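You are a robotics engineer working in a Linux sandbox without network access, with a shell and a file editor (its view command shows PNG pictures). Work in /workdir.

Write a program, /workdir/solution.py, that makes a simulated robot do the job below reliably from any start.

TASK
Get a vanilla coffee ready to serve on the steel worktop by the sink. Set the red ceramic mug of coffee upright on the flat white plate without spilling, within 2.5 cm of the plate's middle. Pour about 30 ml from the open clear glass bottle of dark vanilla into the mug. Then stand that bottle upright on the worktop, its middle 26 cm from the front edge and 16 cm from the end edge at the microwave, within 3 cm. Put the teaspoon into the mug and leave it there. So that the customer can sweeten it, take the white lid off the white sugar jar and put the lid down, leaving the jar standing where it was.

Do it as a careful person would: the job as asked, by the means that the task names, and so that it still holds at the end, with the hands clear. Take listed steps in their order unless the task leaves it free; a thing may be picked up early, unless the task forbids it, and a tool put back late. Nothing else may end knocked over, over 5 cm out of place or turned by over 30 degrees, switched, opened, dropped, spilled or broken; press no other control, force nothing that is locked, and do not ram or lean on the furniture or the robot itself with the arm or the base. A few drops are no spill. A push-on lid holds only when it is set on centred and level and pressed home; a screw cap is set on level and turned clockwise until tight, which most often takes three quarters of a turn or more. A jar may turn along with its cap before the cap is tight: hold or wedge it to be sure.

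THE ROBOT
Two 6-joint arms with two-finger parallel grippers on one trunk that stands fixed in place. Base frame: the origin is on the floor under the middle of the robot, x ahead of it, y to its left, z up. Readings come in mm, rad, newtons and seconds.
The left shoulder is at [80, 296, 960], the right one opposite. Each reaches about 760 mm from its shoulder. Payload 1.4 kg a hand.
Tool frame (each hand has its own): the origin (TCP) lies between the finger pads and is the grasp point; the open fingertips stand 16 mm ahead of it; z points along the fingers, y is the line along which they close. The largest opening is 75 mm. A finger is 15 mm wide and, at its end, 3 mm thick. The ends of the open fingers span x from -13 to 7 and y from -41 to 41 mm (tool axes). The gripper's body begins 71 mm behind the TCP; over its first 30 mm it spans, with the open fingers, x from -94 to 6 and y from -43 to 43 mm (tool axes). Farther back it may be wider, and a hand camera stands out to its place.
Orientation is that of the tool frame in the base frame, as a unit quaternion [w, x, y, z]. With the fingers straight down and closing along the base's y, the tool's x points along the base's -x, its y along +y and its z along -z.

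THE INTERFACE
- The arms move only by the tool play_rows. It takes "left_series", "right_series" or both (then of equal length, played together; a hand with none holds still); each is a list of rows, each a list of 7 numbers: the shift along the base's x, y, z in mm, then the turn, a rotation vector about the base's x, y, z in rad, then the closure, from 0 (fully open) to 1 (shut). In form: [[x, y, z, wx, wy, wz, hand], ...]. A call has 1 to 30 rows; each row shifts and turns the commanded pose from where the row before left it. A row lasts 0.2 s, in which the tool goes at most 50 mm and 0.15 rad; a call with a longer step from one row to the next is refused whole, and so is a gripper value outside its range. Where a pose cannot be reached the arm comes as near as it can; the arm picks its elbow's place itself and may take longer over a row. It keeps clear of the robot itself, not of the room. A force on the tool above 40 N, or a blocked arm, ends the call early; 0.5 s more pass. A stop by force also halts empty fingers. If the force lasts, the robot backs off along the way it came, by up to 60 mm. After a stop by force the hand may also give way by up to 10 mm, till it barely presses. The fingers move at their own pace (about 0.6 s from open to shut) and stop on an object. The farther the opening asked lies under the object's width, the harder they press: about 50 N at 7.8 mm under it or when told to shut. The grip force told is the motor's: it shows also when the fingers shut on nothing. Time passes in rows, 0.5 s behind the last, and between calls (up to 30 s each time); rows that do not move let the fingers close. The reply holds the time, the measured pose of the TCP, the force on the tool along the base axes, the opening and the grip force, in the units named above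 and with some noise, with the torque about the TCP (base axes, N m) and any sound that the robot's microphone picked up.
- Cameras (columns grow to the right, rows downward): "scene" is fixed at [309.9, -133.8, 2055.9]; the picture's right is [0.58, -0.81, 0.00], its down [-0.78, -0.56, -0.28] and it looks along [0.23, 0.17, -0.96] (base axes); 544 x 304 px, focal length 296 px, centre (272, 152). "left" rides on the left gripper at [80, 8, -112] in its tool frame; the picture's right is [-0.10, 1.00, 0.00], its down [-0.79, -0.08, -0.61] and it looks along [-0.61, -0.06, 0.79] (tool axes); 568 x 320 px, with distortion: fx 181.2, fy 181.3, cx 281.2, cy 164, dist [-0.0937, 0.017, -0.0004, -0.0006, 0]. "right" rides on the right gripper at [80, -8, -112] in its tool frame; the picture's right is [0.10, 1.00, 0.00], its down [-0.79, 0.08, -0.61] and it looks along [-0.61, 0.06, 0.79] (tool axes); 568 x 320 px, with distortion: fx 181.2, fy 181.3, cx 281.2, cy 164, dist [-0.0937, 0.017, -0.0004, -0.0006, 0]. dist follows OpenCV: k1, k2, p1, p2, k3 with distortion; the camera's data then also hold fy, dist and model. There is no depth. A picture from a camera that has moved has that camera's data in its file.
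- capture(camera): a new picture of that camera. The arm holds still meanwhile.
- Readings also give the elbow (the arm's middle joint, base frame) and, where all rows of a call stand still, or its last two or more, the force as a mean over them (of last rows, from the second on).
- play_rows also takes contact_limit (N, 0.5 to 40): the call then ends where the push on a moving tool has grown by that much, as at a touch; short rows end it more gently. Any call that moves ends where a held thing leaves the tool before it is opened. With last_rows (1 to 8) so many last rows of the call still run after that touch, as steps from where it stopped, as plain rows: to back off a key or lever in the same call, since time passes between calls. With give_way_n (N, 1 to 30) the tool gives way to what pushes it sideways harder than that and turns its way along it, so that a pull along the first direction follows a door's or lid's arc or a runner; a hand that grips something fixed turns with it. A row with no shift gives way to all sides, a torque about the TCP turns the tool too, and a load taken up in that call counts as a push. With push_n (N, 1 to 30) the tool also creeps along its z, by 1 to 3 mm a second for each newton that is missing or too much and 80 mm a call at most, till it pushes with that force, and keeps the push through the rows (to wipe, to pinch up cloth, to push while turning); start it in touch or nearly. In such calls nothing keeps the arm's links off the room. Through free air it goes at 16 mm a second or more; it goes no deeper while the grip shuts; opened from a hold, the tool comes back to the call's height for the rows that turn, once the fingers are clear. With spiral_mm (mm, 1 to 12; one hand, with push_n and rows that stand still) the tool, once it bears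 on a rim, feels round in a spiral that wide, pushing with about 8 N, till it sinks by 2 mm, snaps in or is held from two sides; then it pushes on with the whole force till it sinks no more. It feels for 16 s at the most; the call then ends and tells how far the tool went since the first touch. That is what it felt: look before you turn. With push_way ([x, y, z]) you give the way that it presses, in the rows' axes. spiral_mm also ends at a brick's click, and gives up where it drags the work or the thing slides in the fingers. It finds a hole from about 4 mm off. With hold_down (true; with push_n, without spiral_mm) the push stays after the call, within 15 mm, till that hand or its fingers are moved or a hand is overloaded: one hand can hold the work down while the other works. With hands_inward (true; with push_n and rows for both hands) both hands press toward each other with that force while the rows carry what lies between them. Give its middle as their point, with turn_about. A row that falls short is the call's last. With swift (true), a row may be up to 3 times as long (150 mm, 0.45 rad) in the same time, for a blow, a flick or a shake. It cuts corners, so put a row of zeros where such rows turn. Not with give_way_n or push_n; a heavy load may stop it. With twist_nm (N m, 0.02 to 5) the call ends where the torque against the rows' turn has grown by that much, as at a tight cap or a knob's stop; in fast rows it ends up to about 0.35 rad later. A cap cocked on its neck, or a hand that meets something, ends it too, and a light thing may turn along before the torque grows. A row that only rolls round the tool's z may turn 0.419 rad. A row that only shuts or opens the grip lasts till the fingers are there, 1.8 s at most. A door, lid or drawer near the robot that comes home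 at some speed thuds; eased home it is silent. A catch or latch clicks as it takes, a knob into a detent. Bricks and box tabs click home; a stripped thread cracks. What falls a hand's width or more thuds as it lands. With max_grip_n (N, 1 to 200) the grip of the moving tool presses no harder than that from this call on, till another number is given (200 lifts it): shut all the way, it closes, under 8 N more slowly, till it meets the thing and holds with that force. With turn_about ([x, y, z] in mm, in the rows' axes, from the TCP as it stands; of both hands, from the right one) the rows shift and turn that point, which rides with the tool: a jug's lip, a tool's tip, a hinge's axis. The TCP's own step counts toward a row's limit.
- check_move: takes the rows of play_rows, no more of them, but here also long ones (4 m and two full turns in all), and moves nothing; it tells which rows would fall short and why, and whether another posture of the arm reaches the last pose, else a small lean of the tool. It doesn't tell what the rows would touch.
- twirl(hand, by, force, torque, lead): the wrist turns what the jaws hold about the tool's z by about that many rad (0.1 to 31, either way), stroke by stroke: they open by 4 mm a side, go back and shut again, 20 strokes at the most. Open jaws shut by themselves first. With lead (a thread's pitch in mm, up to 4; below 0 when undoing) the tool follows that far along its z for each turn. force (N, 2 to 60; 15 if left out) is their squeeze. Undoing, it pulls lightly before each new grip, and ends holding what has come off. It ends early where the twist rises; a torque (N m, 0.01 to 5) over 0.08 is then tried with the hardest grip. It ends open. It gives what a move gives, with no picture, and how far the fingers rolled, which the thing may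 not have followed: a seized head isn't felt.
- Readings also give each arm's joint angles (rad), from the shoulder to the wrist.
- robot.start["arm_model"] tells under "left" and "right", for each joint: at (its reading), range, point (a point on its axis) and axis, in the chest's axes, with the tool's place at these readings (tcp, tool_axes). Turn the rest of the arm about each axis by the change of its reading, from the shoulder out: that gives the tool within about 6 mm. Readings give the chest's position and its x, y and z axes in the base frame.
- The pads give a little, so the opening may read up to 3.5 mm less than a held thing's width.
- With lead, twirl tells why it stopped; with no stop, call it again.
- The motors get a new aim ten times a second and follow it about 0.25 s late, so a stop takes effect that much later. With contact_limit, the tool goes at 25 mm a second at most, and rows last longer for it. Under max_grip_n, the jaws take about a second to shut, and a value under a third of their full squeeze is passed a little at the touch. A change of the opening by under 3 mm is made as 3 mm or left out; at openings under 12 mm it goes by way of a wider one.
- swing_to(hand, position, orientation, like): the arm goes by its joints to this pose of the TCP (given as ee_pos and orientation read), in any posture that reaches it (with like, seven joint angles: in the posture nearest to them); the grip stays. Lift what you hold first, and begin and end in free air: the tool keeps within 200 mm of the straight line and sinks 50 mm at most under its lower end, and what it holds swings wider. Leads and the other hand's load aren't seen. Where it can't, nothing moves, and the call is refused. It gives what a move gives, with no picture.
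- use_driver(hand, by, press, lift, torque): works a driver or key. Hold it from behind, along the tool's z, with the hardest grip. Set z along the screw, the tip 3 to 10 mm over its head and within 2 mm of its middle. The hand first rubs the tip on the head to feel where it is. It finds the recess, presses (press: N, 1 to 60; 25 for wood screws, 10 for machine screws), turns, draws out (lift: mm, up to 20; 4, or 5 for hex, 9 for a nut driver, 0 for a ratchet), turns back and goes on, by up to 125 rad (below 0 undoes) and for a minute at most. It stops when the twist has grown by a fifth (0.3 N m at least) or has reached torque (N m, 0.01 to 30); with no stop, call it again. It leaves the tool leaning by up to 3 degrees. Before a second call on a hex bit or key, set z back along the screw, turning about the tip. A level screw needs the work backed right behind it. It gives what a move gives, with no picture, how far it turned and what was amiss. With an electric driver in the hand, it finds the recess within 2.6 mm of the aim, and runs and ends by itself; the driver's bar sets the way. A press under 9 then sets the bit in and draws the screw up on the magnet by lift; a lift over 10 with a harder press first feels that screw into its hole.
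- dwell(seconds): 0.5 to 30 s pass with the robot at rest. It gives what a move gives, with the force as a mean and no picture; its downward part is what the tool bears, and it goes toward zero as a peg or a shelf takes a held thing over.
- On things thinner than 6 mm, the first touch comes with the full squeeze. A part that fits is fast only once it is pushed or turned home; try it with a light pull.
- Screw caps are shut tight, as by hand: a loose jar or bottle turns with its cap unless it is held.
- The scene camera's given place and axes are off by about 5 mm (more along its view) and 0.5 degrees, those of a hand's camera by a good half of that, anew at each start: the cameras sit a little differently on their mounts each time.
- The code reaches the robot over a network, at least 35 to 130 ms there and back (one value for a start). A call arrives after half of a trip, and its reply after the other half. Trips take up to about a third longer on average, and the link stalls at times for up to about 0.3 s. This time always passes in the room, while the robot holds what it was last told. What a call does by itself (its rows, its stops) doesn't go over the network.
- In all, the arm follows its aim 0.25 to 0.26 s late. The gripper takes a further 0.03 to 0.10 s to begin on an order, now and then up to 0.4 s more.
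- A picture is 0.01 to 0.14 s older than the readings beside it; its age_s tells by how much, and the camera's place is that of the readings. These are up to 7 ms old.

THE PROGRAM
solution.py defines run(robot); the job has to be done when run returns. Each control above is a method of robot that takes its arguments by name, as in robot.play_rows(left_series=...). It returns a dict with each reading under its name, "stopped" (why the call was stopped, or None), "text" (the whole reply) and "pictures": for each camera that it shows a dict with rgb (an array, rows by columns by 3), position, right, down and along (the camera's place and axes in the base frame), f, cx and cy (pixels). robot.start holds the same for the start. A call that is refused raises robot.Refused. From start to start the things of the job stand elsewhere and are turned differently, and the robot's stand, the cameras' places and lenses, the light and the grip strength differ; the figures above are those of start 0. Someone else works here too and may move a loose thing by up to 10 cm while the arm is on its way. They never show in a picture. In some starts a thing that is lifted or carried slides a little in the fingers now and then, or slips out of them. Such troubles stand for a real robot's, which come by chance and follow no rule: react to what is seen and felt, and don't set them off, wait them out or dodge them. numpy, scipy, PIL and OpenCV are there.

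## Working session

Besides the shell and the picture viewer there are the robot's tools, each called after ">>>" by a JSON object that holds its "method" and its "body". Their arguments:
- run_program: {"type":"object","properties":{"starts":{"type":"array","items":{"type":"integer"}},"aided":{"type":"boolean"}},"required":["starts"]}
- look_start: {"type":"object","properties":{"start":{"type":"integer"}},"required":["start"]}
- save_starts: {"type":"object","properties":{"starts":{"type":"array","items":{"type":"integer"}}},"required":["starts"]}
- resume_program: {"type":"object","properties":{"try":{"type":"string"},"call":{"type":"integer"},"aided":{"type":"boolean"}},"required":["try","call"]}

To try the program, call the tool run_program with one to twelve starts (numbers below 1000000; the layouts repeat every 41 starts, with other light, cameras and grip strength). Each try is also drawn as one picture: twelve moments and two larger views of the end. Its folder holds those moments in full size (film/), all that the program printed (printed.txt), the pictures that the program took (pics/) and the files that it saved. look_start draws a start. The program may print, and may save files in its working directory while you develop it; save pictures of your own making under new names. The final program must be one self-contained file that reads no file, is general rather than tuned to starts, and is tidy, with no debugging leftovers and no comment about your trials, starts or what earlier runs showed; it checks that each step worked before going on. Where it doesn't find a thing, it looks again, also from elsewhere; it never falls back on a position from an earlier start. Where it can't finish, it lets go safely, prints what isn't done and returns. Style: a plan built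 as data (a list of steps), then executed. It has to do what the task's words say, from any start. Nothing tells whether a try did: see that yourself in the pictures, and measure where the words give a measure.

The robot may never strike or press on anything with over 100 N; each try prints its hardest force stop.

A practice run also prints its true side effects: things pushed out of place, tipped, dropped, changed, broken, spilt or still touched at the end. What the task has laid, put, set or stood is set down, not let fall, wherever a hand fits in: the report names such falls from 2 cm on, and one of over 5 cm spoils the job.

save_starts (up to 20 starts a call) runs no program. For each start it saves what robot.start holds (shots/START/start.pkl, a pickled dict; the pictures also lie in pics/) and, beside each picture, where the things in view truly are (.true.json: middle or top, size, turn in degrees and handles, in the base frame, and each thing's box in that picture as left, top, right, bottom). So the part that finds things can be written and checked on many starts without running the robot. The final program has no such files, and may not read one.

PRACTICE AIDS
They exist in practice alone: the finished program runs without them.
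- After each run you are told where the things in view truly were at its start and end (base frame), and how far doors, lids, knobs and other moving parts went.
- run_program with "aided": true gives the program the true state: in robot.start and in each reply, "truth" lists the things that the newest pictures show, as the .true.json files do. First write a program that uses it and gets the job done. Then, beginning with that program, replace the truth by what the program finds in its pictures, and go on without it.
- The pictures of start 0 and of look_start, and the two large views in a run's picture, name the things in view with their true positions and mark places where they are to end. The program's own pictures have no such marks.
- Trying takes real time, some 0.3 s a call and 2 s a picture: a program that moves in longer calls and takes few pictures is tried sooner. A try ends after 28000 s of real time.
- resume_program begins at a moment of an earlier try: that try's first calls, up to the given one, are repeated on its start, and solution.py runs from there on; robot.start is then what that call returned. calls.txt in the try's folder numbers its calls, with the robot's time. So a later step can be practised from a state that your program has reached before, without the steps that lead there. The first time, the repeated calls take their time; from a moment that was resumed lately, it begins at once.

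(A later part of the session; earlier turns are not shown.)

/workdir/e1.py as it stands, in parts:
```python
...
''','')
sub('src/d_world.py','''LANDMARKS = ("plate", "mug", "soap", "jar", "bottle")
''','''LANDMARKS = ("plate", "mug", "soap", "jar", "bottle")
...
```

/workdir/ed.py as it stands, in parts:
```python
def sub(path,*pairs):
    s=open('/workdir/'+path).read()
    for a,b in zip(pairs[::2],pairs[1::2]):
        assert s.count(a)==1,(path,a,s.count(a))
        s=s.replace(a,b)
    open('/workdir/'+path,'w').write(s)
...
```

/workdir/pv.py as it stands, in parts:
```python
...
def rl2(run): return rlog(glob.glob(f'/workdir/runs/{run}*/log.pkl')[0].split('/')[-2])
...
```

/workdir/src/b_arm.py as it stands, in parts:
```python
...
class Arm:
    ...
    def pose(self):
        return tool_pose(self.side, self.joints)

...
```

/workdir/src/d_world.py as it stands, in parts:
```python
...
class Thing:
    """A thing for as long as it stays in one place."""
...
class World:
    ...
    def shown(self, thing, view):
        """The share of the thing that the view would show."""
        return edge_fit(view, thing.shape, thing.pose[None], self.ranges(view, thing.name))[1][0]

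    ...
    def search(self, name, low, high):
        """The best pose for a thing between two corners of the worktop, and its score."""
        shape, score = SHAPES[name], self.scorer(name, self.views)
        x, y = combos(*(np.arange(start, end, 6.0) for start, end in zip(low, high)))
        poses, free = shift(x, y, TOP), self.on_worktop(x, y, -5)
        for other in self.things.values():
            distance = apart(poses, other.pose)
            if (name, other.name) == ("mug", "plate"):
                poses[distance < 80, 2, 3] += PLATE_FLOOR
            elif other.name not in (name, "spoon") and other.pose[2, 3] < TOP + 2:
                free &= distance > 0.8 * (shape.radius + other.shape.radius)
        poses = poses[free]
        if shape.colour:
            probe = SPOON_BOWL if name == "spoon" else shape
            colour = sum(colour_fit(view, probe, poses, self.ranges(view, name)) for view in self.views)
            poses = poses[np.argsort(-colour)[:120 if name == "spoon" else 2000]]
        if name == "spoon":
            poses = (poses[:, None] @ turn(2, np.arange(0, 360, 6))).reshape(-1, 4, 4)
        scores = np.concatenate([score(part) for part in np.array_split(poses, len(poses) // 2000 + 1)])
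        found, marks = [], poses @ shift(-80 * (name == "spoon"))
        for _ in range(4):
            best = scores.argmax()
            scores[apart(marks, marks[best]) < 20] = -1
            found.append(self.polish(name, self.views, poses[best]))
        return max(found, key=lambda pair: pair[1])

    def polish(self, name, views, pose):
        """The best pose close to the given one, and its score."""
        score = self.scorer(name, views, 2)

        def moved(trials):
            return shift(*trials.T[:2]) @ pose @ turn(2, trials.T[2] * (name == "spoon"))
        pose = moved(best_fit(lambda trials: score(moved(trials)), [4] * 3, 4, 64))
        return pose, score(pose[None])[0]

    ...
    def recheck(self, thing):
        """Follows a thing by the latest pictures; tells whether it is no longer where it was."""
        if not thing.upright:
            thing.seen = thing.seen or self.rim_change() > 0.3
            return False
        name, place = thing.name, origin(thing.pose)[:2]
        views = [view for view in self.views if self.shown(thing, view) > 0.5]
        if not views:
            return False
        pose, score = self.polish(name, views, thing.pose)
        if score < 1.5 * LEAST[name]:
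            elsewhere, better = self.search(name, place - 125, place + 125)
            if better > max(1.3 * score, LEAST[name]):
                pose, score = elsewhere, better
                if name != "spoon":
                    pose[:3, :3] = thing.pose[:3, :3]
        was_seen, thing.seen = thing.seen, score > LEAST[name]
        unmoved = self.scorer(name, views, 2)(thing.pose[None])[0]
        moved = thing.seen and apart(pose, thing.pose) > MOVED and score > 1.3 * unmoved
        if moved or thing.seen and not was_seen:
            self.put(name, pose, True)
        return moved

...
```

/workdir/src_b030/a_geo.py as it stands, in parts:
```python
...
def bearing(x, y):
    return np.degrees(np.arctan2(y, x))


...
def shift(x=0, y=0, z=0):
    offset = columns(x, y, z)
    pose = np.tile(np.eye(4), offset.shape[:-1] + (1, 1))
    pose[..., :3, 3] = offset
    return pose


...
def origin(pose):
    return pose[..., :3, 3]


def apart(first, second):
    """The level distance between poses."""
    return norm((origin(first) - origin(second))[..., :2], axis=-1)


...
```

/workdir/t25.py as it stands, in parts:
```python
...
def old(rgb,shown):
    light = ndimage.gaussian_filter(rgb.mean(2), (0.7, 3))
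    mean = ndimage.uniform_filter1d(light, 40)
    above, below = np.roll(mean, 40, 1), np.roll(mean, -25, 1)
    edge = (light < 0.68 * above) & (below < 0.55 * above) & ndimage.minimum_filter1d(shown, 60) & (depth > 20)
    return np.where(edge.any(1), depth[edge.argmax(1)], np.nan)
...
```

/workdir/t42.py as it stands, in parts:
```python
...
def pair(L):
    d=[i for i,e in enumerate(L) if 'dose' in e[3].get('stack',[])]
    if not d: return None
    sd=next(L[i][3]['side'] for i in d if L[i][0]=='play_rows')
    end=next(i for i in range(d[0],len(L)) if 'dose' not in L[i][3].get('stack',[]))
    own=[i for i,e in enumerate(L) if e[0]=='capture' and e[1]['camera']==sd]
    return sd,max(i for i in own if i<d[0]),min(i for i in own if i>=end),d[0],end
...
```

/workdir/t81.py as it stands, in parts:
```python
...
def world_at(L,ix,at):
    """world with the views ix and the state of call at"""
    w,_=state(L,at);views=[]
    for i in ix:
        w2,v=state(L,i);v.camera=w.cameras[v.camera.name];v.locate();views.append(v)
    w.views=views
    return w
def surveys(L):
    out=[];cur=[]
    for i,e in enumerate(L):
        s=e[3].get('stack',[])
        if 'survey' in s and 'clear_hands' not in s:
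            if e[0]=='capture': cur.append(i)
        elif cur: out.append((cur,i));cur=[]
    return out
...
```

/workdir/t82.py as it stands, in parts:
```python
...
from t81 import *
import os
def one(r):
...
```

```bash
cd /workdir && cat src/f_job.py
```

```text
# ---------------------------------------------------------------- handling things

VIEWPOINTS = ((10, 0, 62, 83, -35, 38), (-35, 8, 60, 83, 20, -25))
OTHER_VIEWPOINTS = ((-5, 22, 85, 80, -25, 25), (-25, 25, 88, 80, 10, -10))


class Hands:
    """Finds, takes, carries and sets down things with either arm."""

    def __init__(self, robot):
        self.arms = both_arms(robot, dict(robot.start))
        self.world = World(robot, self.arms)
        self.jar = "jar"            # the sugar jar's name: "open jar" once its lid is off
        self.lost = set()           # what has left the fingers without being set down
        self.in_place = set()       # what has been seen at its goal and not been taken since
        self.sure = False           # whether all has gone as planned since the last survey
        self.wall = None            # how the held bottle last looked from its hand
        self.first_places = {}      # where each thing stood when it was first touched

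    def in_sight(self, name):
        return name in self.world.things and self.world.things[name].seen

    def place_of(self, name):
        if not self.in_sight(name):
            raise Trouble(f"the {name} is not in sight")
        return self.world.things[name].pose

    def sought(self):
        held = {arm.held for arm in self.arms.values()}
        return ({"plate", "mug", "bottle", "spoon", self.jar} | self.lost) - held

    def missing(self):
        return sorted(name for name in self.sought() if not self.in_sight(name))

    def knows_places(self):
        """After any trouble the places count as unknown, as soon as the hands are free to look."""
        busy = any(arm.held for arm in self.arms.values())
        return not self.missing() and (self.sure or busy)

    def survey(self):
        """Looks over the worktop from several viewpoints, and from more if something is missing."""
        world = self.world
        if world.things:
            self.clear_hands()
        else:
            for arm in self.arms.values():
                rise = straight(arm.pose, shift(z=1110 - arm.pose[2, 3]) @ arm.pose, 5)[1:]
                arm.follow(np.vstack([solve_joints(arm.side, rise)[0], mirrored(arm.side, HOME)]))
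        world.views = [world.take(camera) for camera in world.cameras]
        for viewpoints in (VIEWPOINTS, OTHER_VIEWPOINTS):
            for arm in self.arms.values():
                for joints in viewpoints:
                    arm.follow(mirrored(arm.side, joints))
                    world.views.append(world.take(arm.side))
                arm.follow(mirrored(arm.side, HOME))
            world.find_all(self.sought() | BYSTANDERS)
            self.check_lid()
            self.sure = not self.missing()
            if self.sure:
                return
        raise Trouble("not found: " + ", ".join(self.missing()))

    def proceed(self, arm, way, pace, toward):
        """Follows joints; on the way toward a thing it stops to see that this is still in place."""
        places = origin(tool_pose(arm.side, way))
        marks = (165, 130, 95) if arm.held == "mug" else (170, 80)      # the plate's rim is among them
        stops = [np.argmax(norm(places - places[-1], axis=1) < left) for left in marks if toward]
        for part in filter(len, np.split(way, stops)):
            arm.follow(part, pace)
            self.steady(arm, 5 if arm.grasp and (part[-1] == way[-1]).all() else 10)
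            if toward and self.world.look("scene" if arm.held else arm.side, toward):
                raise Trouble("something has been moved")

    def travel(self, arm, joints, toward=None):
        way = free_route(Space(self.world, arm, max(arm.opening, arm.gap), arm.load), joints)
        self.proceed(arm, way, 0.5 if arm.held else 0.85, toward)

    def carry(self, arm, tool, toward=None):
        """Goes to a tool pose with the held thing low and upright."""
        if not arm.pull or arm.held_pose[2, 3] < TOP + 12:
            self.lift(arm)
        tools = level_route(Space(self.world, arm, arm.opening, arm.load), tool)
        self.proceed(arm, solve_joints(arm.side, tools)[0], 0.35, toward)

    def feel(self, arm):
        if arm.held and not arm.feels_thing():
            raise Trouble(f"the {arm.held} has left the fingers")

    def steady(self, arm, within):
        """Lets the hand come to rest; what it holds has to be there still, and to hang free."""
        self.feel(arm)
        arm.settle(within)
        if arm.held and arm.held_pose[2, 3] < TOP + 70 and arm.pose[2, 3] > arm.wanted[2, 3] + within + 1:
            arm.relax()
            self.note_slide(arm, arm.held_pose[2, 3] - TOP)
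        if arm.held == "mug":
            self.note_slide(arm, -self.world.held_step(arm)[2], 9)

    def note_slide(self, arm, slide, most=8):
        """Allows for how far the held thing has slid down; more than a little calls for a new plan."""
        if abs(slide) > most:
            arm.grasp = arm.grasp.moved(shift(z=slide))
            raise Trouble(f"the {arm.held} has slid in the fingers")

    def close_on(self, name, choice):
        """Brings the chosen hand to a thing and shuts it; tells the thing's pose as the hand saw it."""
        merit, arm, grasp = choice
        if not possible(merit):
            raise Trouble(f"no hand can take the {name}")
        arm.gap = grasp.opening
        self.travel(arm, solve_joints(arm.side, self.place_of(name) @ grasp.standoff)[0], name)
        pose = self.world.close_up(self.world.things[name], self.world.latest(arm.side))
        self.first_places.setdefault(name, self.place_of(name))
        arm.grasp = grasp
        _, halfway, there = pose @ straight(grasp.standoff, grasp.tool, 3)
        arm.shift_to(halfway, 0.3)
        arm.settle(3)
        if name == "spoon":
            arm.touch_down(there)
        else:
            arm.shift_to(there, 0.25)
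            arm.settle(3)
        arm.grip(0)
        if not arm.feels_thing():
            arm.relax()     # fingers that press on something may stick before they are shut
        if not arm.feels_thing():
            raise Trouble(f"the fingers have missed the {name}")
        return pose

    def pick(self, name, choice):
        self.close_on(name, choice)
        choice.arm.held = self.world.things.pop(name).name
        self.lost.discard(name)
        self.in_place.discard(name)
        if name == "bottle":
            self.wall = self.world.held_wall(choice.arm)
        self.lift(choice.arm)
        return choice.arm

    def lift(self, arm):
        """Takes the weight of the held thing and raises it a little."""
        arm.pull = SHAPES[arm.held].weight
        arm.shift_to(arm.held_pose @ arm.grasp.lifted, 0.25)
        self.steady(arm, 8)

    def holding(self, name, use, anew=False):
        """Gets a thing into a hand so that it is fit for a use, if need be by way of a handier place."""
        world, use = self.world, cache(use)
        for arm in self.arms.values():
            if arm.held == name:
                if not anew and possible(np.ravel(use(arm, arm.grasp))[0]):
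                    return arm
                self.put_aside(arm, use)
        self.clear_hands()
        for relays_left in (2, 1, 0):
            pose, choice = self.place_of(name), choose(world, name, use)
            if choice.merit >= 5 or "jar" in name or not relays_left:
                break
            merit, spot = relay(world, name, pose, takings(world, name), use)
            if not possible(merit) or merit < choice.merit + 5:
                break
            self.set_down(self.pick(name, choose(world, name, partial(reach, world, name, spot))), spot)
            self.review()
        if name == "spoon" and not possible(choice.merit):
            self.drag_spoon()
            raise Trouble("the spoon had to be drawn into the open")
        return self.pick(name, choice)

    def drag_spoon(self):
        choice, step = plan_drag(self.world)
        self.world.put("spoon", step @ self.close_on("spoon", choice))
        choice.arm.shift_to(step @ choice.arm.wanted, 0.2)

    def stand(self, name, goal, toward=None):
        """Stands a thing at a goal, turned as is handiest."""
        arm = self.holding(name, lambda *how: standings(self.world, name, goal, *how)[0].max(1))
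        merits, poses = standings(self.world, name, goal, arm, arm.grasp)
        self.set_down(arm, poses[merits[0].argmax()], toward)

    def lower(self, arm, goal, toward=None):
        """Carries the held thing to a pose and lowers it until it stands."""
        if arm.held == "spoon" and arm.held_pose[2, 2] < 0.9:       # it hangs, and has to be turned level
            self.travel(arm, solve_joints(arm.side, goal @ arm.grasp.lifted)[0])
        else:
            self.carry(arm, goal @ arm.grasp.lifted, toward)
        if arm.held == "mug":
            arm.grasp = arm.grasp.moved(shift(*-self.world.held_step(arm)))
        arm.touch_down(goal @ arm.grasp.tool)

    def set_down(self, arm, goal, toward=None):
        self.lower(arm, goal, toward)
        self.let_go(arm, goal)

    def place_aside(self, arm, use=lambda arm, grasp: COMFORT):
        """A place close by where the held thing can be taken anew for a use; None if there is none."""
        merit, spot = relay(self.world, arm.held, arm.held_pose, [(UNSPUN, arm, arm.grasp)], use)
        return spot if possible(merit) else None

    def put_aside(self, arm, *use):
        spot = self.place_aside(arm, *use)
        if spot is None:
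            raise Trouble(f"there is no place for the {arm.held}")
        self.set_down(arm, spot)
        self.review()

    def let_go(self, arm, pose):
        """Opens the fingers and backs away; what was held is taken to be at the pose."""
        arm.relax()
        if arm.held:
            self.world.put(arm.held, pose)
        arm.held = None
        arm.grip(arm.grasp.opening)
        away, arm.grasp = arm.held_pose @ arm.grasp.standoff, None
        arm.shift_to(away, 0.3)

    def landing(self, arm):
        """Where to look first for a thing that has left this hand."""
        pose = arm.held_pose
        if arm.held == "spoon" and apart(pose, self.world.things["mug"].pose) < 35:
            return pose
        return shift(*origin(pose)[:2], TOP) @ turn(2, bearing(*pose[:2, 0]))

    def park(self):
        """Takes the empty hands off whatever they are at, and out of the way."""
        for arm in self.arms.values():
            if arm.grasp and not (arm.held and arm.feels_thing()):
                self.lost |= {arm.held} - {None}
                self.let_go(arm, self.landing(arm))
        for arm in self.arms.values():
            if not arm.held and np.abs(arm.joints - mirrored(arm.side, HOME)).max() > 12:
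                arm.gap = WIDEST
                self.travel(arm, mirrored(arm.side, HOME))

    def review(self):
        """Gets the empty hands out of the way and looks at everything."""
        self.park()
        self.world.look()
        self.check_lid()

    def check_lid(self):
        """A lid that is lost may still be on the jar."""
        if "lid" in self.lost and self.jar in self.world.things:
            self.jar = self.world.identify(self.jar, ("jar", "open jar"))
            if self.jar == "jar":
                self.lost.remove("lid")
                self.world.things.pop("lid", None)

    def clear_hands(self):
        self.park()
        for arm in self.arms.values():
            if arm.held:
                self.put_aside(arm)


# ---------------------------------------------------------------- the job

VANILLA = 30.0                  # ml
DRIP, FLOW = 4.0, 5.0           # ml that leave the bottle at each dip, and for each further degree
BOTTLE_GOAL = (260, -160)       # from the worktop's corner


class Job(Hands):
    """The steps of the job, each with the test that tells whether it is done."""

    def __init__(self, robot):
        super().__init__(robot)
        self.poured = 0.0
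        self.dry_tilt = 79.0    # up to this tilt nothing is expected to leave the bottle
        self.eyes = []          # from where the coffee has been watched

    def stands_at(self, name, goal, within):
        """Whether a thing is at its goal; once it has been seen there, it takes more to doubt it."""
        if not self.in_sight(name) or name in self.lost:
            return False
        if miss_of(name, self.place_of(name), goal) > within + 10 * (name in self.in_place):
            return False
        self.in_place.add(name)
        return True

    def set_mug(self):
        self.stand("mug", shift(*origin(self.place_of("plate"))[:2], TOP + PLATE_FLOOR), "plate")

    def mug_is_set(self):
        return self.in_sight("plate") and self.stands_at("mug", self.place_of("plate"), 21)

    def pour(self):
        """Takes the bottle to the mug, and the other hand to where its camera sees the coffee."""
        world, mug = self.world, self.place_of("mug")

        def planner():
            watching = {arm: lookouts(world, arm, self.eyes) for arm in self.arms.values()}
            return cache(partial(plan_pour, world, watching))

        def use(arm, grasp):
            onward = reach(world, "bottle", self.bottle_goal(), arm, grasp).max()
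            return plan(arm, grasp).merit - 4 * (not possible(onward))
        plan = planner()
        arm = self.holding("bottle", use, anew=True)
        if self.place_of("mug") is not mug:
            plan = planner()
        watcher, (merit, tools, lookout) = arm.other, plan(arm, arm.grasp)
        if not possible(merit):
            raise Trouble("there is no way to pour while the other hand watches")
        self.carry(arm, tools(0), "mug")
        grasped, self.wall = self.wall, world.held_wall(arm)
        self.note_slide(arm, slide_between(grasped, self.wall, 30, 76, 50), 5)
        self.travel(watcher, lookout, "mug")
        self.eyes.append(origin(watcher.pose @ watcher.mount))
        watched = world.close_up(world.things["mug"], world.latest(watcher.side))
        self.dose(arm, tools, lambda: coffee_depths(world.take(watcher.side), watched))

    def check_bottle(self, arm):
        """Looks whether the bottle has slid, by the parts of it that pouring does not change."""
        wall = self.world.held_wall(arm)
        slide = max(slide_between(self.wall, wall, *band, 25) for band in ((-4, 16), (54, 80)))
        self.note_slide(arm, slide, 4)

    def dose(self, arm, tools, depths):
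        """Tips the bottle a little farther each time, and measures what has come out.

        Under the bottle the coffee lies in shadow and is stirred up: there it only shows that
        something has landed. How much that was is read with the bottle drawn away.
        """
        before, earlier, tilt = depths(), self.poured, self.dry_tilt
        self.gauge(earlier + coffee_gain(before, before))
        while not self.is_poured():
            so_far, flowing = self.poured, self.poured > earlier + 3
            step = np.clip((VANILLA - DRIP - so_far) / FLOW, *((0.5, 2.25) if flowing else (1, 3)))
            try:
                arm.slide(tools(np.linspace(0, tilt - 7, 12)), 0.6)
                shaded = None if flowing else depths()
                while tilt < TILTS[-1]:
                    tilt += step
                    arm.settle(8)
                    arm.slide(tools(np.array([tilt])), 0.7)
                    arm.slide(tools(np.array([tilt - 7])), 1.0)
                    self.feel(arm)
                    if flowing or not coffee_gain(shaded, depths()) < 2:
                        break
            finally:
                arm.slide(tools(np.linspace(tilt - 7, 0, 16)), 0.6)
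                self.gauge(earlier + coffee_gain(before, depths()))
            gained = self.poured > so_far + 2.5
            if gained:
                self.dry_tilt = tilt - 9
            self.check_bottle(arm)
            if not self.is_poured() and (flowing and not gained or tilt >= TILTS[-1]):
                raise Trouble("nothing more arrives in the mug; the bottle may have turned in the fingers")

    def gauge(self, poured):
        if np.isnan(poured):
            raise Trouble("the coffee's level does not show")
        self.poured = max(self.poured, poured)

    def is_poured(self):
        return self.poured > VANILLA - 4

    def bottle_goal(self):
        return shift(*(self.world.corner + BOTTLE_GOAL), TOP)

    def stand_bottle(self):
        self.stand("bottle", self.bottle_goal())

    def bottle_stands(self):
        return self.in_sight("bottle") and self.stands_at("bottle", self.bottle_goal(), 18)

    def dip_spoon(self):
        world = self.world
        self.place_of("mug")
        if self.in_sight("spoon"):
            world.bare_mug = world.take("scene")
        arm = self.holding("spoon", lambda arm, grasp: dippings(world, arm, grasp)[0].max())
        merits, spoons = dippings(world, arm, arm.grasp)
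        spoon = spoons[merits.argmax()]
        self.travel(arm, solve_joints(arm.side, shift(z=RIM_CLEARANCE) @ spoon @ arm.grasp.tool)[0], "mug")
        arm.touch_down(spoon @ arm.grasp.tool)
        self.feel(arm)
        if arm.held_pose[2, 3] > spoon[2, 3] + 35:
            raise Trouble("the spoon has not gone into the mug")
        self.let_go(arm, spoon)

    def spoon_is_in(self):
        return self.world.spoon_is_in()

    def open_jar(self):
        """One hand holds the jar down, where both can get at it, and the other takes the lid off."""
        world = self.world
        self.clear_hands()
        stood = self.place_of("jar")
        place, hold, pull = plan_opening(world, stood)
        holder, puller, carried = hold.arm, pull.arm, apart(place, stood) > 1
        self.close_on("jar", hold)
        if carried:
            holder.held = world.things.pop("jar").name
            world.kept_free = holder.balls()
            self.lower(holder, place)
            holder.relax()
            self.note_slide(holder, holder.held_pose[2, 3] - TOP - 4)
            holder.held = None
            world.put("jar", place, True)
        self.clear_lid(holder)
        self.pull_lid(holder, puller, self.close_on("jar", pull))
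        puller.held, puller.grasp = "lid", puller.grasp.moved(shift(z=-LID_SEAT))
        del world.things["jar"]
        holder.held = self.jar = "open jar"
        if carried:
            holder.relax()
        else:
            self.let_go(holder, place)

    def clear_lid(self, holder):
        """Grips the jar less deeply for as long as the fingers' upper edges are caught on its lid."""
        for _ in range(3):
            if holder.opening > WAIST:
                holder.grip(WIDEST)
                holder.shift_to(shift(*-5 * holder.pose[:2, 2]) @ holder.wanted, 0.25)
                holder.settle(3)
                holder.grip(0)
        if not holder.feels_thing():
            raise Trouble("the fingers have missed the jar")

    def pull_lid(self, holder, puller, jar):
        """Pulls at the lid, harder and harder, and lifts it clear of the jar."""
        def spread():
            return puller.pose[2, 3] - holder.pose[2, 3]
        shut = spread()
        self.lost.add("lid")        # until it is felt in the fingers, clear of the jar
        for force, arm in product((6, 9, 12, 15, 18), (holder, puller)):
            arm.bear(force if arm is puller else -force)
            if "heard: pop" in arm.readings["text"] or spread() > shut + 12:
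                break
        puller.pull = SHAPES["lid"].weight
        lifted = jar @ puller.grasp.lifted
        if puller.pose[2, 3] > lifted[2, 3]:        # it has sprung up, and must not land on the other hand
            lifted = shift(*-30 * lifted[:2, 2]) @ lifted
        puller.slide(lifted, 0.3)
        puller.settle(10)
        if spread() < shut + 25 or not puller.feels_thing():
            raise Trouble("the lid has not come off in the fingers")
        self.lost.remove("lid")

    def jar_is_open(self):
        return self.jar == "open jar"

    def lay_lid(self):
        arm = self.holding("lid", lambda arm, grasp: COMFORT)
        if arm.other.held and self.place_aside(arm) is None:
            self.return_jar()
            self.review()
        self.put_aside(arm)

    def lid_lies(self):
        return "lid" in self.world.things and "lid" not in self.lost

    def return_jar(self):
        place = self.first_places["jar"]
        self.world.kept_free = NO_BALLS
        self.set_down(self.holding(self.jar, partial(reach, self.world, self.jar, place)), place)

    def jar_is_back(self):
        return "jar" not in self.first_places or self.stands_at(self.jar, self.first_places["jar"], 20)


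Step = namedtuple("Step", "words do is_done")
PLAN = [
    Step("find the things", Job.survey, Job.knows_places),
    Step("set the mug on the plate", Job.set_mug, Job.mug_is_set),
    Step("pour 30 ml of vanilla into the mug", Job.pour, Job.is_poured),
    Step("stand the bottle in its place", Job.stand_bottle, Job.bottle_stands),
    Step("put the teaspoon into the mug", Job.dip_spoon, Job.spoon_is_in),
    Step("take the lid off the sugar jar", Job.open_jar, Job.jar_is_open),
    Step("put the lid down", Job.lay_lid, Job.lid_lies),
    Step("leave the jar where it was", Job.return_jar, Job.jar_is_back),
]
TRIES = 14


def attempt(robot, job, words, action):
    try:
        action(job)
    except (Trouble, robot.Refused) as trouble:
        job.sure = False
        print(f"Trouble ({words}): {trouble}")


def run(robot):
    """Works on the first step that is not done, looks at the outcome, and so on to the end."""
    job, tries = Job(robot), Counter()
    while step := next((step for step in PLAN if tries[step] < TRIES and not step.is_done(job)), None):
        tries[step] += 1
        attempt(robot, job, step.words, step.do)
        if step is not PLAN[0]:
            attempt(robot, job, "look at the outcome", Job.review)
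    attempt(robot, job, "let go", Job.clear_hands)
    undone = [step.words for step in PLAN[1:] if not step.is_done(job)]
    print("Not done: " + "; ".join(undone) if undone else "All is done.")
```

```bash
cd /workdir && cat v/t82.txt | cut -c1-130 | sort -k5 -n | awk '{print}' | head -70; cat build.sh; cat pv.py
```

```text
2075 240 n7 best 0.54 (0.94 in 2) [ 37 670] | next 0.53 (0.54 in 5) [549  47]
1666 16 n7 best 0.55 (0.70 in 3) [ 10 594] | next 0.49 (0.50 in 5) [552  33]
1257 16 n7 best 0.56 (0.62 in 4) [ 53 486] | next 0.53 (0.49 in 6) [147  69]
2075 223 n7 best 0.56 (0.56 in 5) [549  51] | next 0.54 (0.94 in 2) [ 39 669]
2075 257 n7 best 0.57 (0.56 in 6) [550  46] | next 0.53 (0.92 in 2) [ 38 671]
1257 197 n7 best 0.62 (0.71 in 4) [ 49 487] | next 0.53 (0.50 in 6) [147  67]
1673 203 n7 best 0.63 (0.90 in 3) [ 48 633] | next 0.49 (0.52 in 5) [549  30]
853 155 n7 best 0.63 (0.98 in 2) [ 21 566] | next 0.43 (0.64 in 2) [ 23 564]
2075 16 n7 best 0.64 (0.93 in 3) [ 24 593] | next 0.53 (0.50 in 6) [151  68]
1246 96 n7 best 0.65 (0.69 in 6) [  8 605] | next 0.50 (0.57 in 5) [ 12 597]
853 84 n7 best 0.65 (0.95 in 3) [ 26 569] | next 0.49 (0.54 in 5) [547  33]
1246 16 n7 best 0.66 (0.73 in 5) [ 13 602] | next 0.44 (0.50 in 5) [ 13 598]
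1680 16 n7 best 0.66 (0.70 in 5) [  2 561] | next 0.51 (0.56 in 5) [539  42]
1654 16 n7 best 0.69 (0.85 in 4) [ 17 619] | next 0.53 (0.66 in 3) [ 13 615]
853 16 n7 best 0.69 (0.83 in 4) [ 23 569] | next 0.44 (0.46 in 6) [145  70]
1673 16 n7 best 0.70 (0.93 in 3) [ 22 573] | next 0.43 (0.45 in 6) [149  71]
853 52 n7 best 0.70 (0.97 in 3) [ 24 566] | next 0.48 (0.69 in 2) [ 20 564]
1645 194 n7 best 0.71 (0.71 in 7) [ 38 522] | next 0.51 (0.47 in 5) [ 39 519]
1646 16 n7 best 0.71 (0.73 in 6) [  9 325] | next 0.51 (0.57 in 5) [ 11 329]
1678 16 n7 best 0.71 (0.72 in 5) [ 19 457] | next 0.51 (0.67 in 3) [ 15 453]
2066 16 n7 best 0.72 (0.78 in 5) [ 14 600] | next 0.43 (0.48 in 5) [ 13 596]
1648 16 n7 best 0.73 (0.73 in 7) [ 41 578] | next 0.54 (0.56 in 6) [ 89 812]
828 16 n7 best 0.74 (0.74 in 7) [ 41 577] | next 0.49 (0.49 in 7) [ 39 573]
1231 206 n7 best 0.76 (0.82 in 5) [ 36 540] | next 0.48 (0.60 in 2) [150  72]
2051 246 n7 best 0.76 (0.84 in 5) [ 36 543] | next 0.53 (0.60 in 3) [149  72]
2066 254 n7 best 0.76 (0.85 in 5) [ 82 672] | next 0.48 (0.50 in 6) [ 86 674]
1262 343 n7 best 0.77 (0.83 in 5) [147 539] | next 0.51 (0.56 in 5) [547  43]
2066 196 n7 best 0.77 (0.77 in 7) [ 51 596] | next 0.43 (0.45 in 6) [ 50 594]
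1254 217 n7 best 0.78 (0.79 in 6) [ 35 591] | next 0.51 (0.62 in 4) [ 38 586]
1640 16 n7 best 0.78 (0.78 in 7) [131 442] | next 0.65 (0.76 in 3) [132 443]
1646 303 n7 best 0.78 (0.78 in 7) [ 11 326] | next 0.54 (0.55 in 6) [ 15 330]
1651 233 n7 best 0.78 (0.81 in 6) [ 86 378] | next 0.49 (0.49 in 5) [ 85 374]
1642 16 n7 best 0.79 (0.82 in 6) [129 665] | next 0.62 (0.64 in 5) [129 664]
1675 16 n7 best 0.79 (0.83 in 5) [103 654] | next 0.47 (0.53 in 6) [102 656]
1254 68 n7 best 0.80 (0.82 in 6) [ 35 591] | next 0.53 (0.54 in 6) [549  46]
1645 16 n7 best 0.80 (0.80 in 7) [ 41 520] | next 0.51 (0.48 in 6) [ 42 519]
1676 16 n7 best 0.80 (0.94 in 4) [ 47 546] | next 0.48 (0.59 in 3) [560 128]
1678 204 n7 best 0.80 (0.80 in 7) [110 465] | next 0.52 (0.52 in 7) [114 464]
2054 16 n7 best 0.80 (0.80 in 7) [ 86 557] | next 0.49 (0.49 in 7) [ 85 557]
1652 16 n7 best 0.81 (0.85 in 6) [ 58 706] | next 0.52 (0.51 in 5) [ 56 704]
1662 338 n7 best 0.81 (0.90 in 5) [ 76 624] | next 0.48 (0.59 in 4) [ 77 621]
1670 228 n7 best 0.81 (0.90 in 5) [ 32 517] | next 0.51 (0.47 in 6) [147  71]
1234 16 n7 best 0.82 (0.82 in 7) [ 87 556] | next 0.51 (0.51 in 7) [ 87 553]
2060 103 n7 best 0.82 (0.86 in 6) [124 676] | next 0.52 (0.54 in 5) [122 677]
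2073 16 n7 best 0.82 (0.93 in 5) [ 23 359] | next 0.57 (0.73 in 4) [ 27 365]
1657 197 n7 best 0.83 (0.97 in 4) [ 69 584] | next 0.49 (0.60 in 4) [ 72 587]
1231 16 n7 best 0.84 (0.96 in 4) [ 37 538] | next 0.45 (0.58 in 2) [152  69]
1254 16 n7 best 0.84 (0.86 in 6) [ 35 592] | next 0.55 (0.57 in 6) [547  46]
2051 16 n7 best 0.84 (0.90 in 4) [ 36 540] | next 0.51 (0.57 in 3) [150  70]
2079 16 n7 best 0.84 (0.84 in 7) [171 432] | next 0.67 (0.64 in 5) [169 435]
1250 16 n7 best 0.85 (0.89 in 6) [ 81 593] | next 0.59 (0.62 in 5) [ 85 595]
1643 16 n7 best 0.85 (0.88 in 6) [ 71 598] | next 0.46 (0.48 in 6) [ 69 594]
1662 16 n7 best 0.85 (0.94 in 5) [ 77 625] | next 0.52 (0.57 in 4) [ 77 618]
1662 75 n7 best 0.85 (0.94 in 5) [ 77 626] | next 0.52 (0.49 in 3) [ 79 621]
2060 16 n7 best 0.85 (0.89 in 6) [124 676] | next 0.51 (0.52 in 5) [148  70]
2060 72 n7 best 0.85 (0.89 in 6) [124 676] | next 0.49 (0.52 in 6) [123 680]
2073 48 n7 best 0.85 (0.94 in 5) [ 23 359] | next 0.60 (0.62 in 5) [ 26 364]
1651 265 n7 best 0.86 (0.85 in 6) [ 56 405] | next 0.51 (0.51 in 7) [ 58 408]
1670 16 n7 best 0.86 (0.92 in 5) [ 31 515] | next 0.50 (0.50 in 7) [150  69]
828 205 n7 best 0.87 (0.87 in 7) [ 64 549] | next 0.50 (0.50 in 7) [ 82 838]
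1262 284 n7 best 0.88 (0.93 in 6) [172 573] | next 0.68 (0.60 in 3) [174 575]
1661 16 n7 best 0.88 (0.92 in 6) [ 57 698] | next 0.52 (0.42 in 3) [ 58 696]
1243 16 n7 best 0.89 (0.94 in 6) [ 85 625] | next 0.50 (0.53 in 6) [ 83 618]
1262 230 n7 best 0.89 (0.90 in 6) [110 539] | next 0.59 (0.63 in 6) [106 540]
1649 108 n7 best 0.89 (0.89 in 6) [107 502] | next 0.46 (0.67 in 3) [554  33]
1649 198 n7 best 0.89 (0.89 in 6) [107 502] | next 0.44 (0.44 in 7) [104 502]
1672 16 n7 best 0.89 (0.92 in 6) [107 540] | next 0.66 (0.70 in 5) [107 540]
2079 288 n7 best 0.89 (0.89 in 7) [174 432] | next 0.59 (0.60 in 5) [170 436]
1237 16 n7 best 0.90 (0.94 in 6) [ 72 524] | next 0.51 (0.53 in 5) [ 73 526]
1240 16 n7 best 0.90 (0.95 in 6) [125 677] | next 0.49 (0.52 in 6) [125 674]
cd /workdir; cat src/[a-y]_*.py src/z_dev.py > solution.py; python -c "import solution"
"""pictures of a run with the world's overlay: python pv.py RUN cols scale idx..."""
from dv import *
import glob
def rl2(run): return rlog(glob.glob(f'/workdir/runs/{run}*/log.pkl')[0].split('/')[-2])
def state(L,i):
    """world and view as they were at call i (a capture)"""
    rd=dict(L[0][2]);arms=both_arms(None,rd);f=Feed();w=World(f,arms)
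    for n,kw,o,t in L[1:i+1]:
        if n!='capture': rd.update(o)
    n,kw,o,t=L[i]
    for k,c in w.cameras.items(): c.correct(t['errors'][k])
    for s,a in arms.items():
        d=t['arms'][s];a.held=d['held'];a.grasp=None if d['grasp'] is None else Grasp(d['grasp'],None,None,0,(0,99),0)
    w.corner=t['corner']
    for k,(p,s) in t['things'].items(): w.put(k,p,s)
    f.o=o
    return w,(w.take(kw['camera']) if n=='capture' else None)
def overlay(L,i,scale=1,plain=False):
    w,v=state(L,i);items=[(t.shape,t.pose) for t in w.things.values()]+[(SHAPES[a.held],a.held_pose) for a in w.arms.values() if a.held]
    return np.ascontiguousarray(draw(v,[] if plain else items,scale=scale))
if __name__=='__main__':
    L=rl2(sys.argv[1]);ix=[int(x) for x in sys.argv[4:]]
    cv2.imwrite('v/a.png',mont([overlay(L,abs(i),float(sys.argv[3]),i<0) for i in ix],int(sys.argv[2]),ix))
```

```bash
cd /workdir && python - <<'E'
from ed import sub
sub('src/d_world.py','''        found, marks = [], poses @ shift(-80 * (name == "spoon"))
        for _ in range(4):
            best = scores.argmax()
            scores[apart(marks, marks[best]) < 20] = -1
            found.append(self.polish(name, self.views, poses[best]))
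        return max(found, key=lambda pair: pair[1])
''','''        found, marks = [], poses @ shift(-80 * (name == "spoon"))
        for _ in range(6 if name == "spoon" else 4):
            best = scores.argmax()
            scores[apart(marks, marks[best]) < 20] = -1
            found.append(self.polish(name, self.views, poses[best]))
        return max(found, key=lambda pair: pair[1] + (name == "spoon" and self.clearness(name, pair[0])))

    def showing(self, thing):
        return [view for view in self.views if self.shown(thing, view) > 0.5]

    def clearness(self, name, pose):
        """The score of a pose in only those views that would show the thing there."""
        views = self.showing(Thing(name, pose))
        return self.polish(name, views, pose)[1] if views else 0
''','''        views = [view for view in self.views if self.shown(thing, view) > 0.5]
        if not views:
''','''        views = self.showing(thing)
        if not views:
''')
E
bash build.sh; awk 'length>110' src/[a-y]*.py
cat > t83.py <<'E'
"""spoon search in all surveys, against what the run found: python t83.py BATCH"""
from t81 import *
import os
def one(r):
    L=rl2(r);out=[]
    for ix,at in surveys(L)[:4]:
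        th=L[at][3]['things']
        if 'spoon' not in th or th['spoon'][0][2,2]<.9: continue
        w=world_at(L,ix,at);old=w.things.pop('spoon');w.things.pop('cap',None)
        lo,hi=w.corner+(0,-850),w.corner+(610,0)
        t0=time.process_time()
        P,s=w.search('spoon',lo,hi)
        t1=time.process_time()-t0
        c=lambda P:((origin(P)[:2]-w.corner)*(1,-1)).round().astype(int)
        d=apart(P,old.pose);da=(bearing(*P[:2,0])-bearing(*old.pose[:2,0])+180)%360-180
        out.append('%s %d n%d %.2f %s d %.0f a %.0f t %.1f %s'%(r[9:],at,len(ix),s,c(P),d,da,t1,'<<<' if d>8 or abs(da)>5 else ''))
    return out
if __name__=='__main__':
    from multiprocessing import Pool
    rs=[os.path.basename(r) for b in sys.argv[1:] for r in sorted(glob.glob('runs/%s_*'%b))]
    with Pool(2) as p:
        for o in p.imap(one,rs):
            for l in o: print(l,flush=True)
E
sed -i 's/^import os$/import os,time/' t83.py
timeout 560 python t83.py 030 031 032 > v/t83.txt; wc -l v/t83.txt; grep -E '<<<|2075' v/t83.txt; sort -k4 -n v/t83.txt | head -8
```

```text
61 v/t83.txt
1649 16 n7 0.90 [111 503] d 8 a 0 t 1.5 <<<
1649 108 n7 0.89 [107 502] d 9 a 0 t 1.6 <<<
1649 198 n7 0.89 [107 502] d 9 a -0 t 1.5 <<<
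2075 16 n7 0.64 [ 24 593] d 1 a 0 t 1.6 
2075 223 n7 0.54 [ 39 669] d 813 a 14 t 1.6 <<<
2075 240 n7 0.54 [ 37 670] d 815 a 13 t 1.7 <<<
2075 257 n7 0.53 [ 38 671] d 816 a 14 t 1.6 <<<
2075 257 n7 0.53 [ 38 671] d 816 a 14 t 1.6 <<<
2075 223 n7 0.54 [ 39 669] d 813 a 14 t 1.6 <<<
2075 240 n7 0.54 [ 37 670] d 815 a 13 t 1.7 <<<
1666 16 n7 0.55 [ 10 594] d 1 a 0 t 1.6 
1673 203 n7 0.63 [ 48 633] d 0 a -0 t 1.6 
2075 16 n7 0.64 [ 24 593] d 1 a 0 t 1.6 
1680 16 n7 0.66 [  2 561] d 3 a -1 t 1.4 
1654 16 n7 0.69 [ 17 619] d 0 a 0 t 1.6 
```

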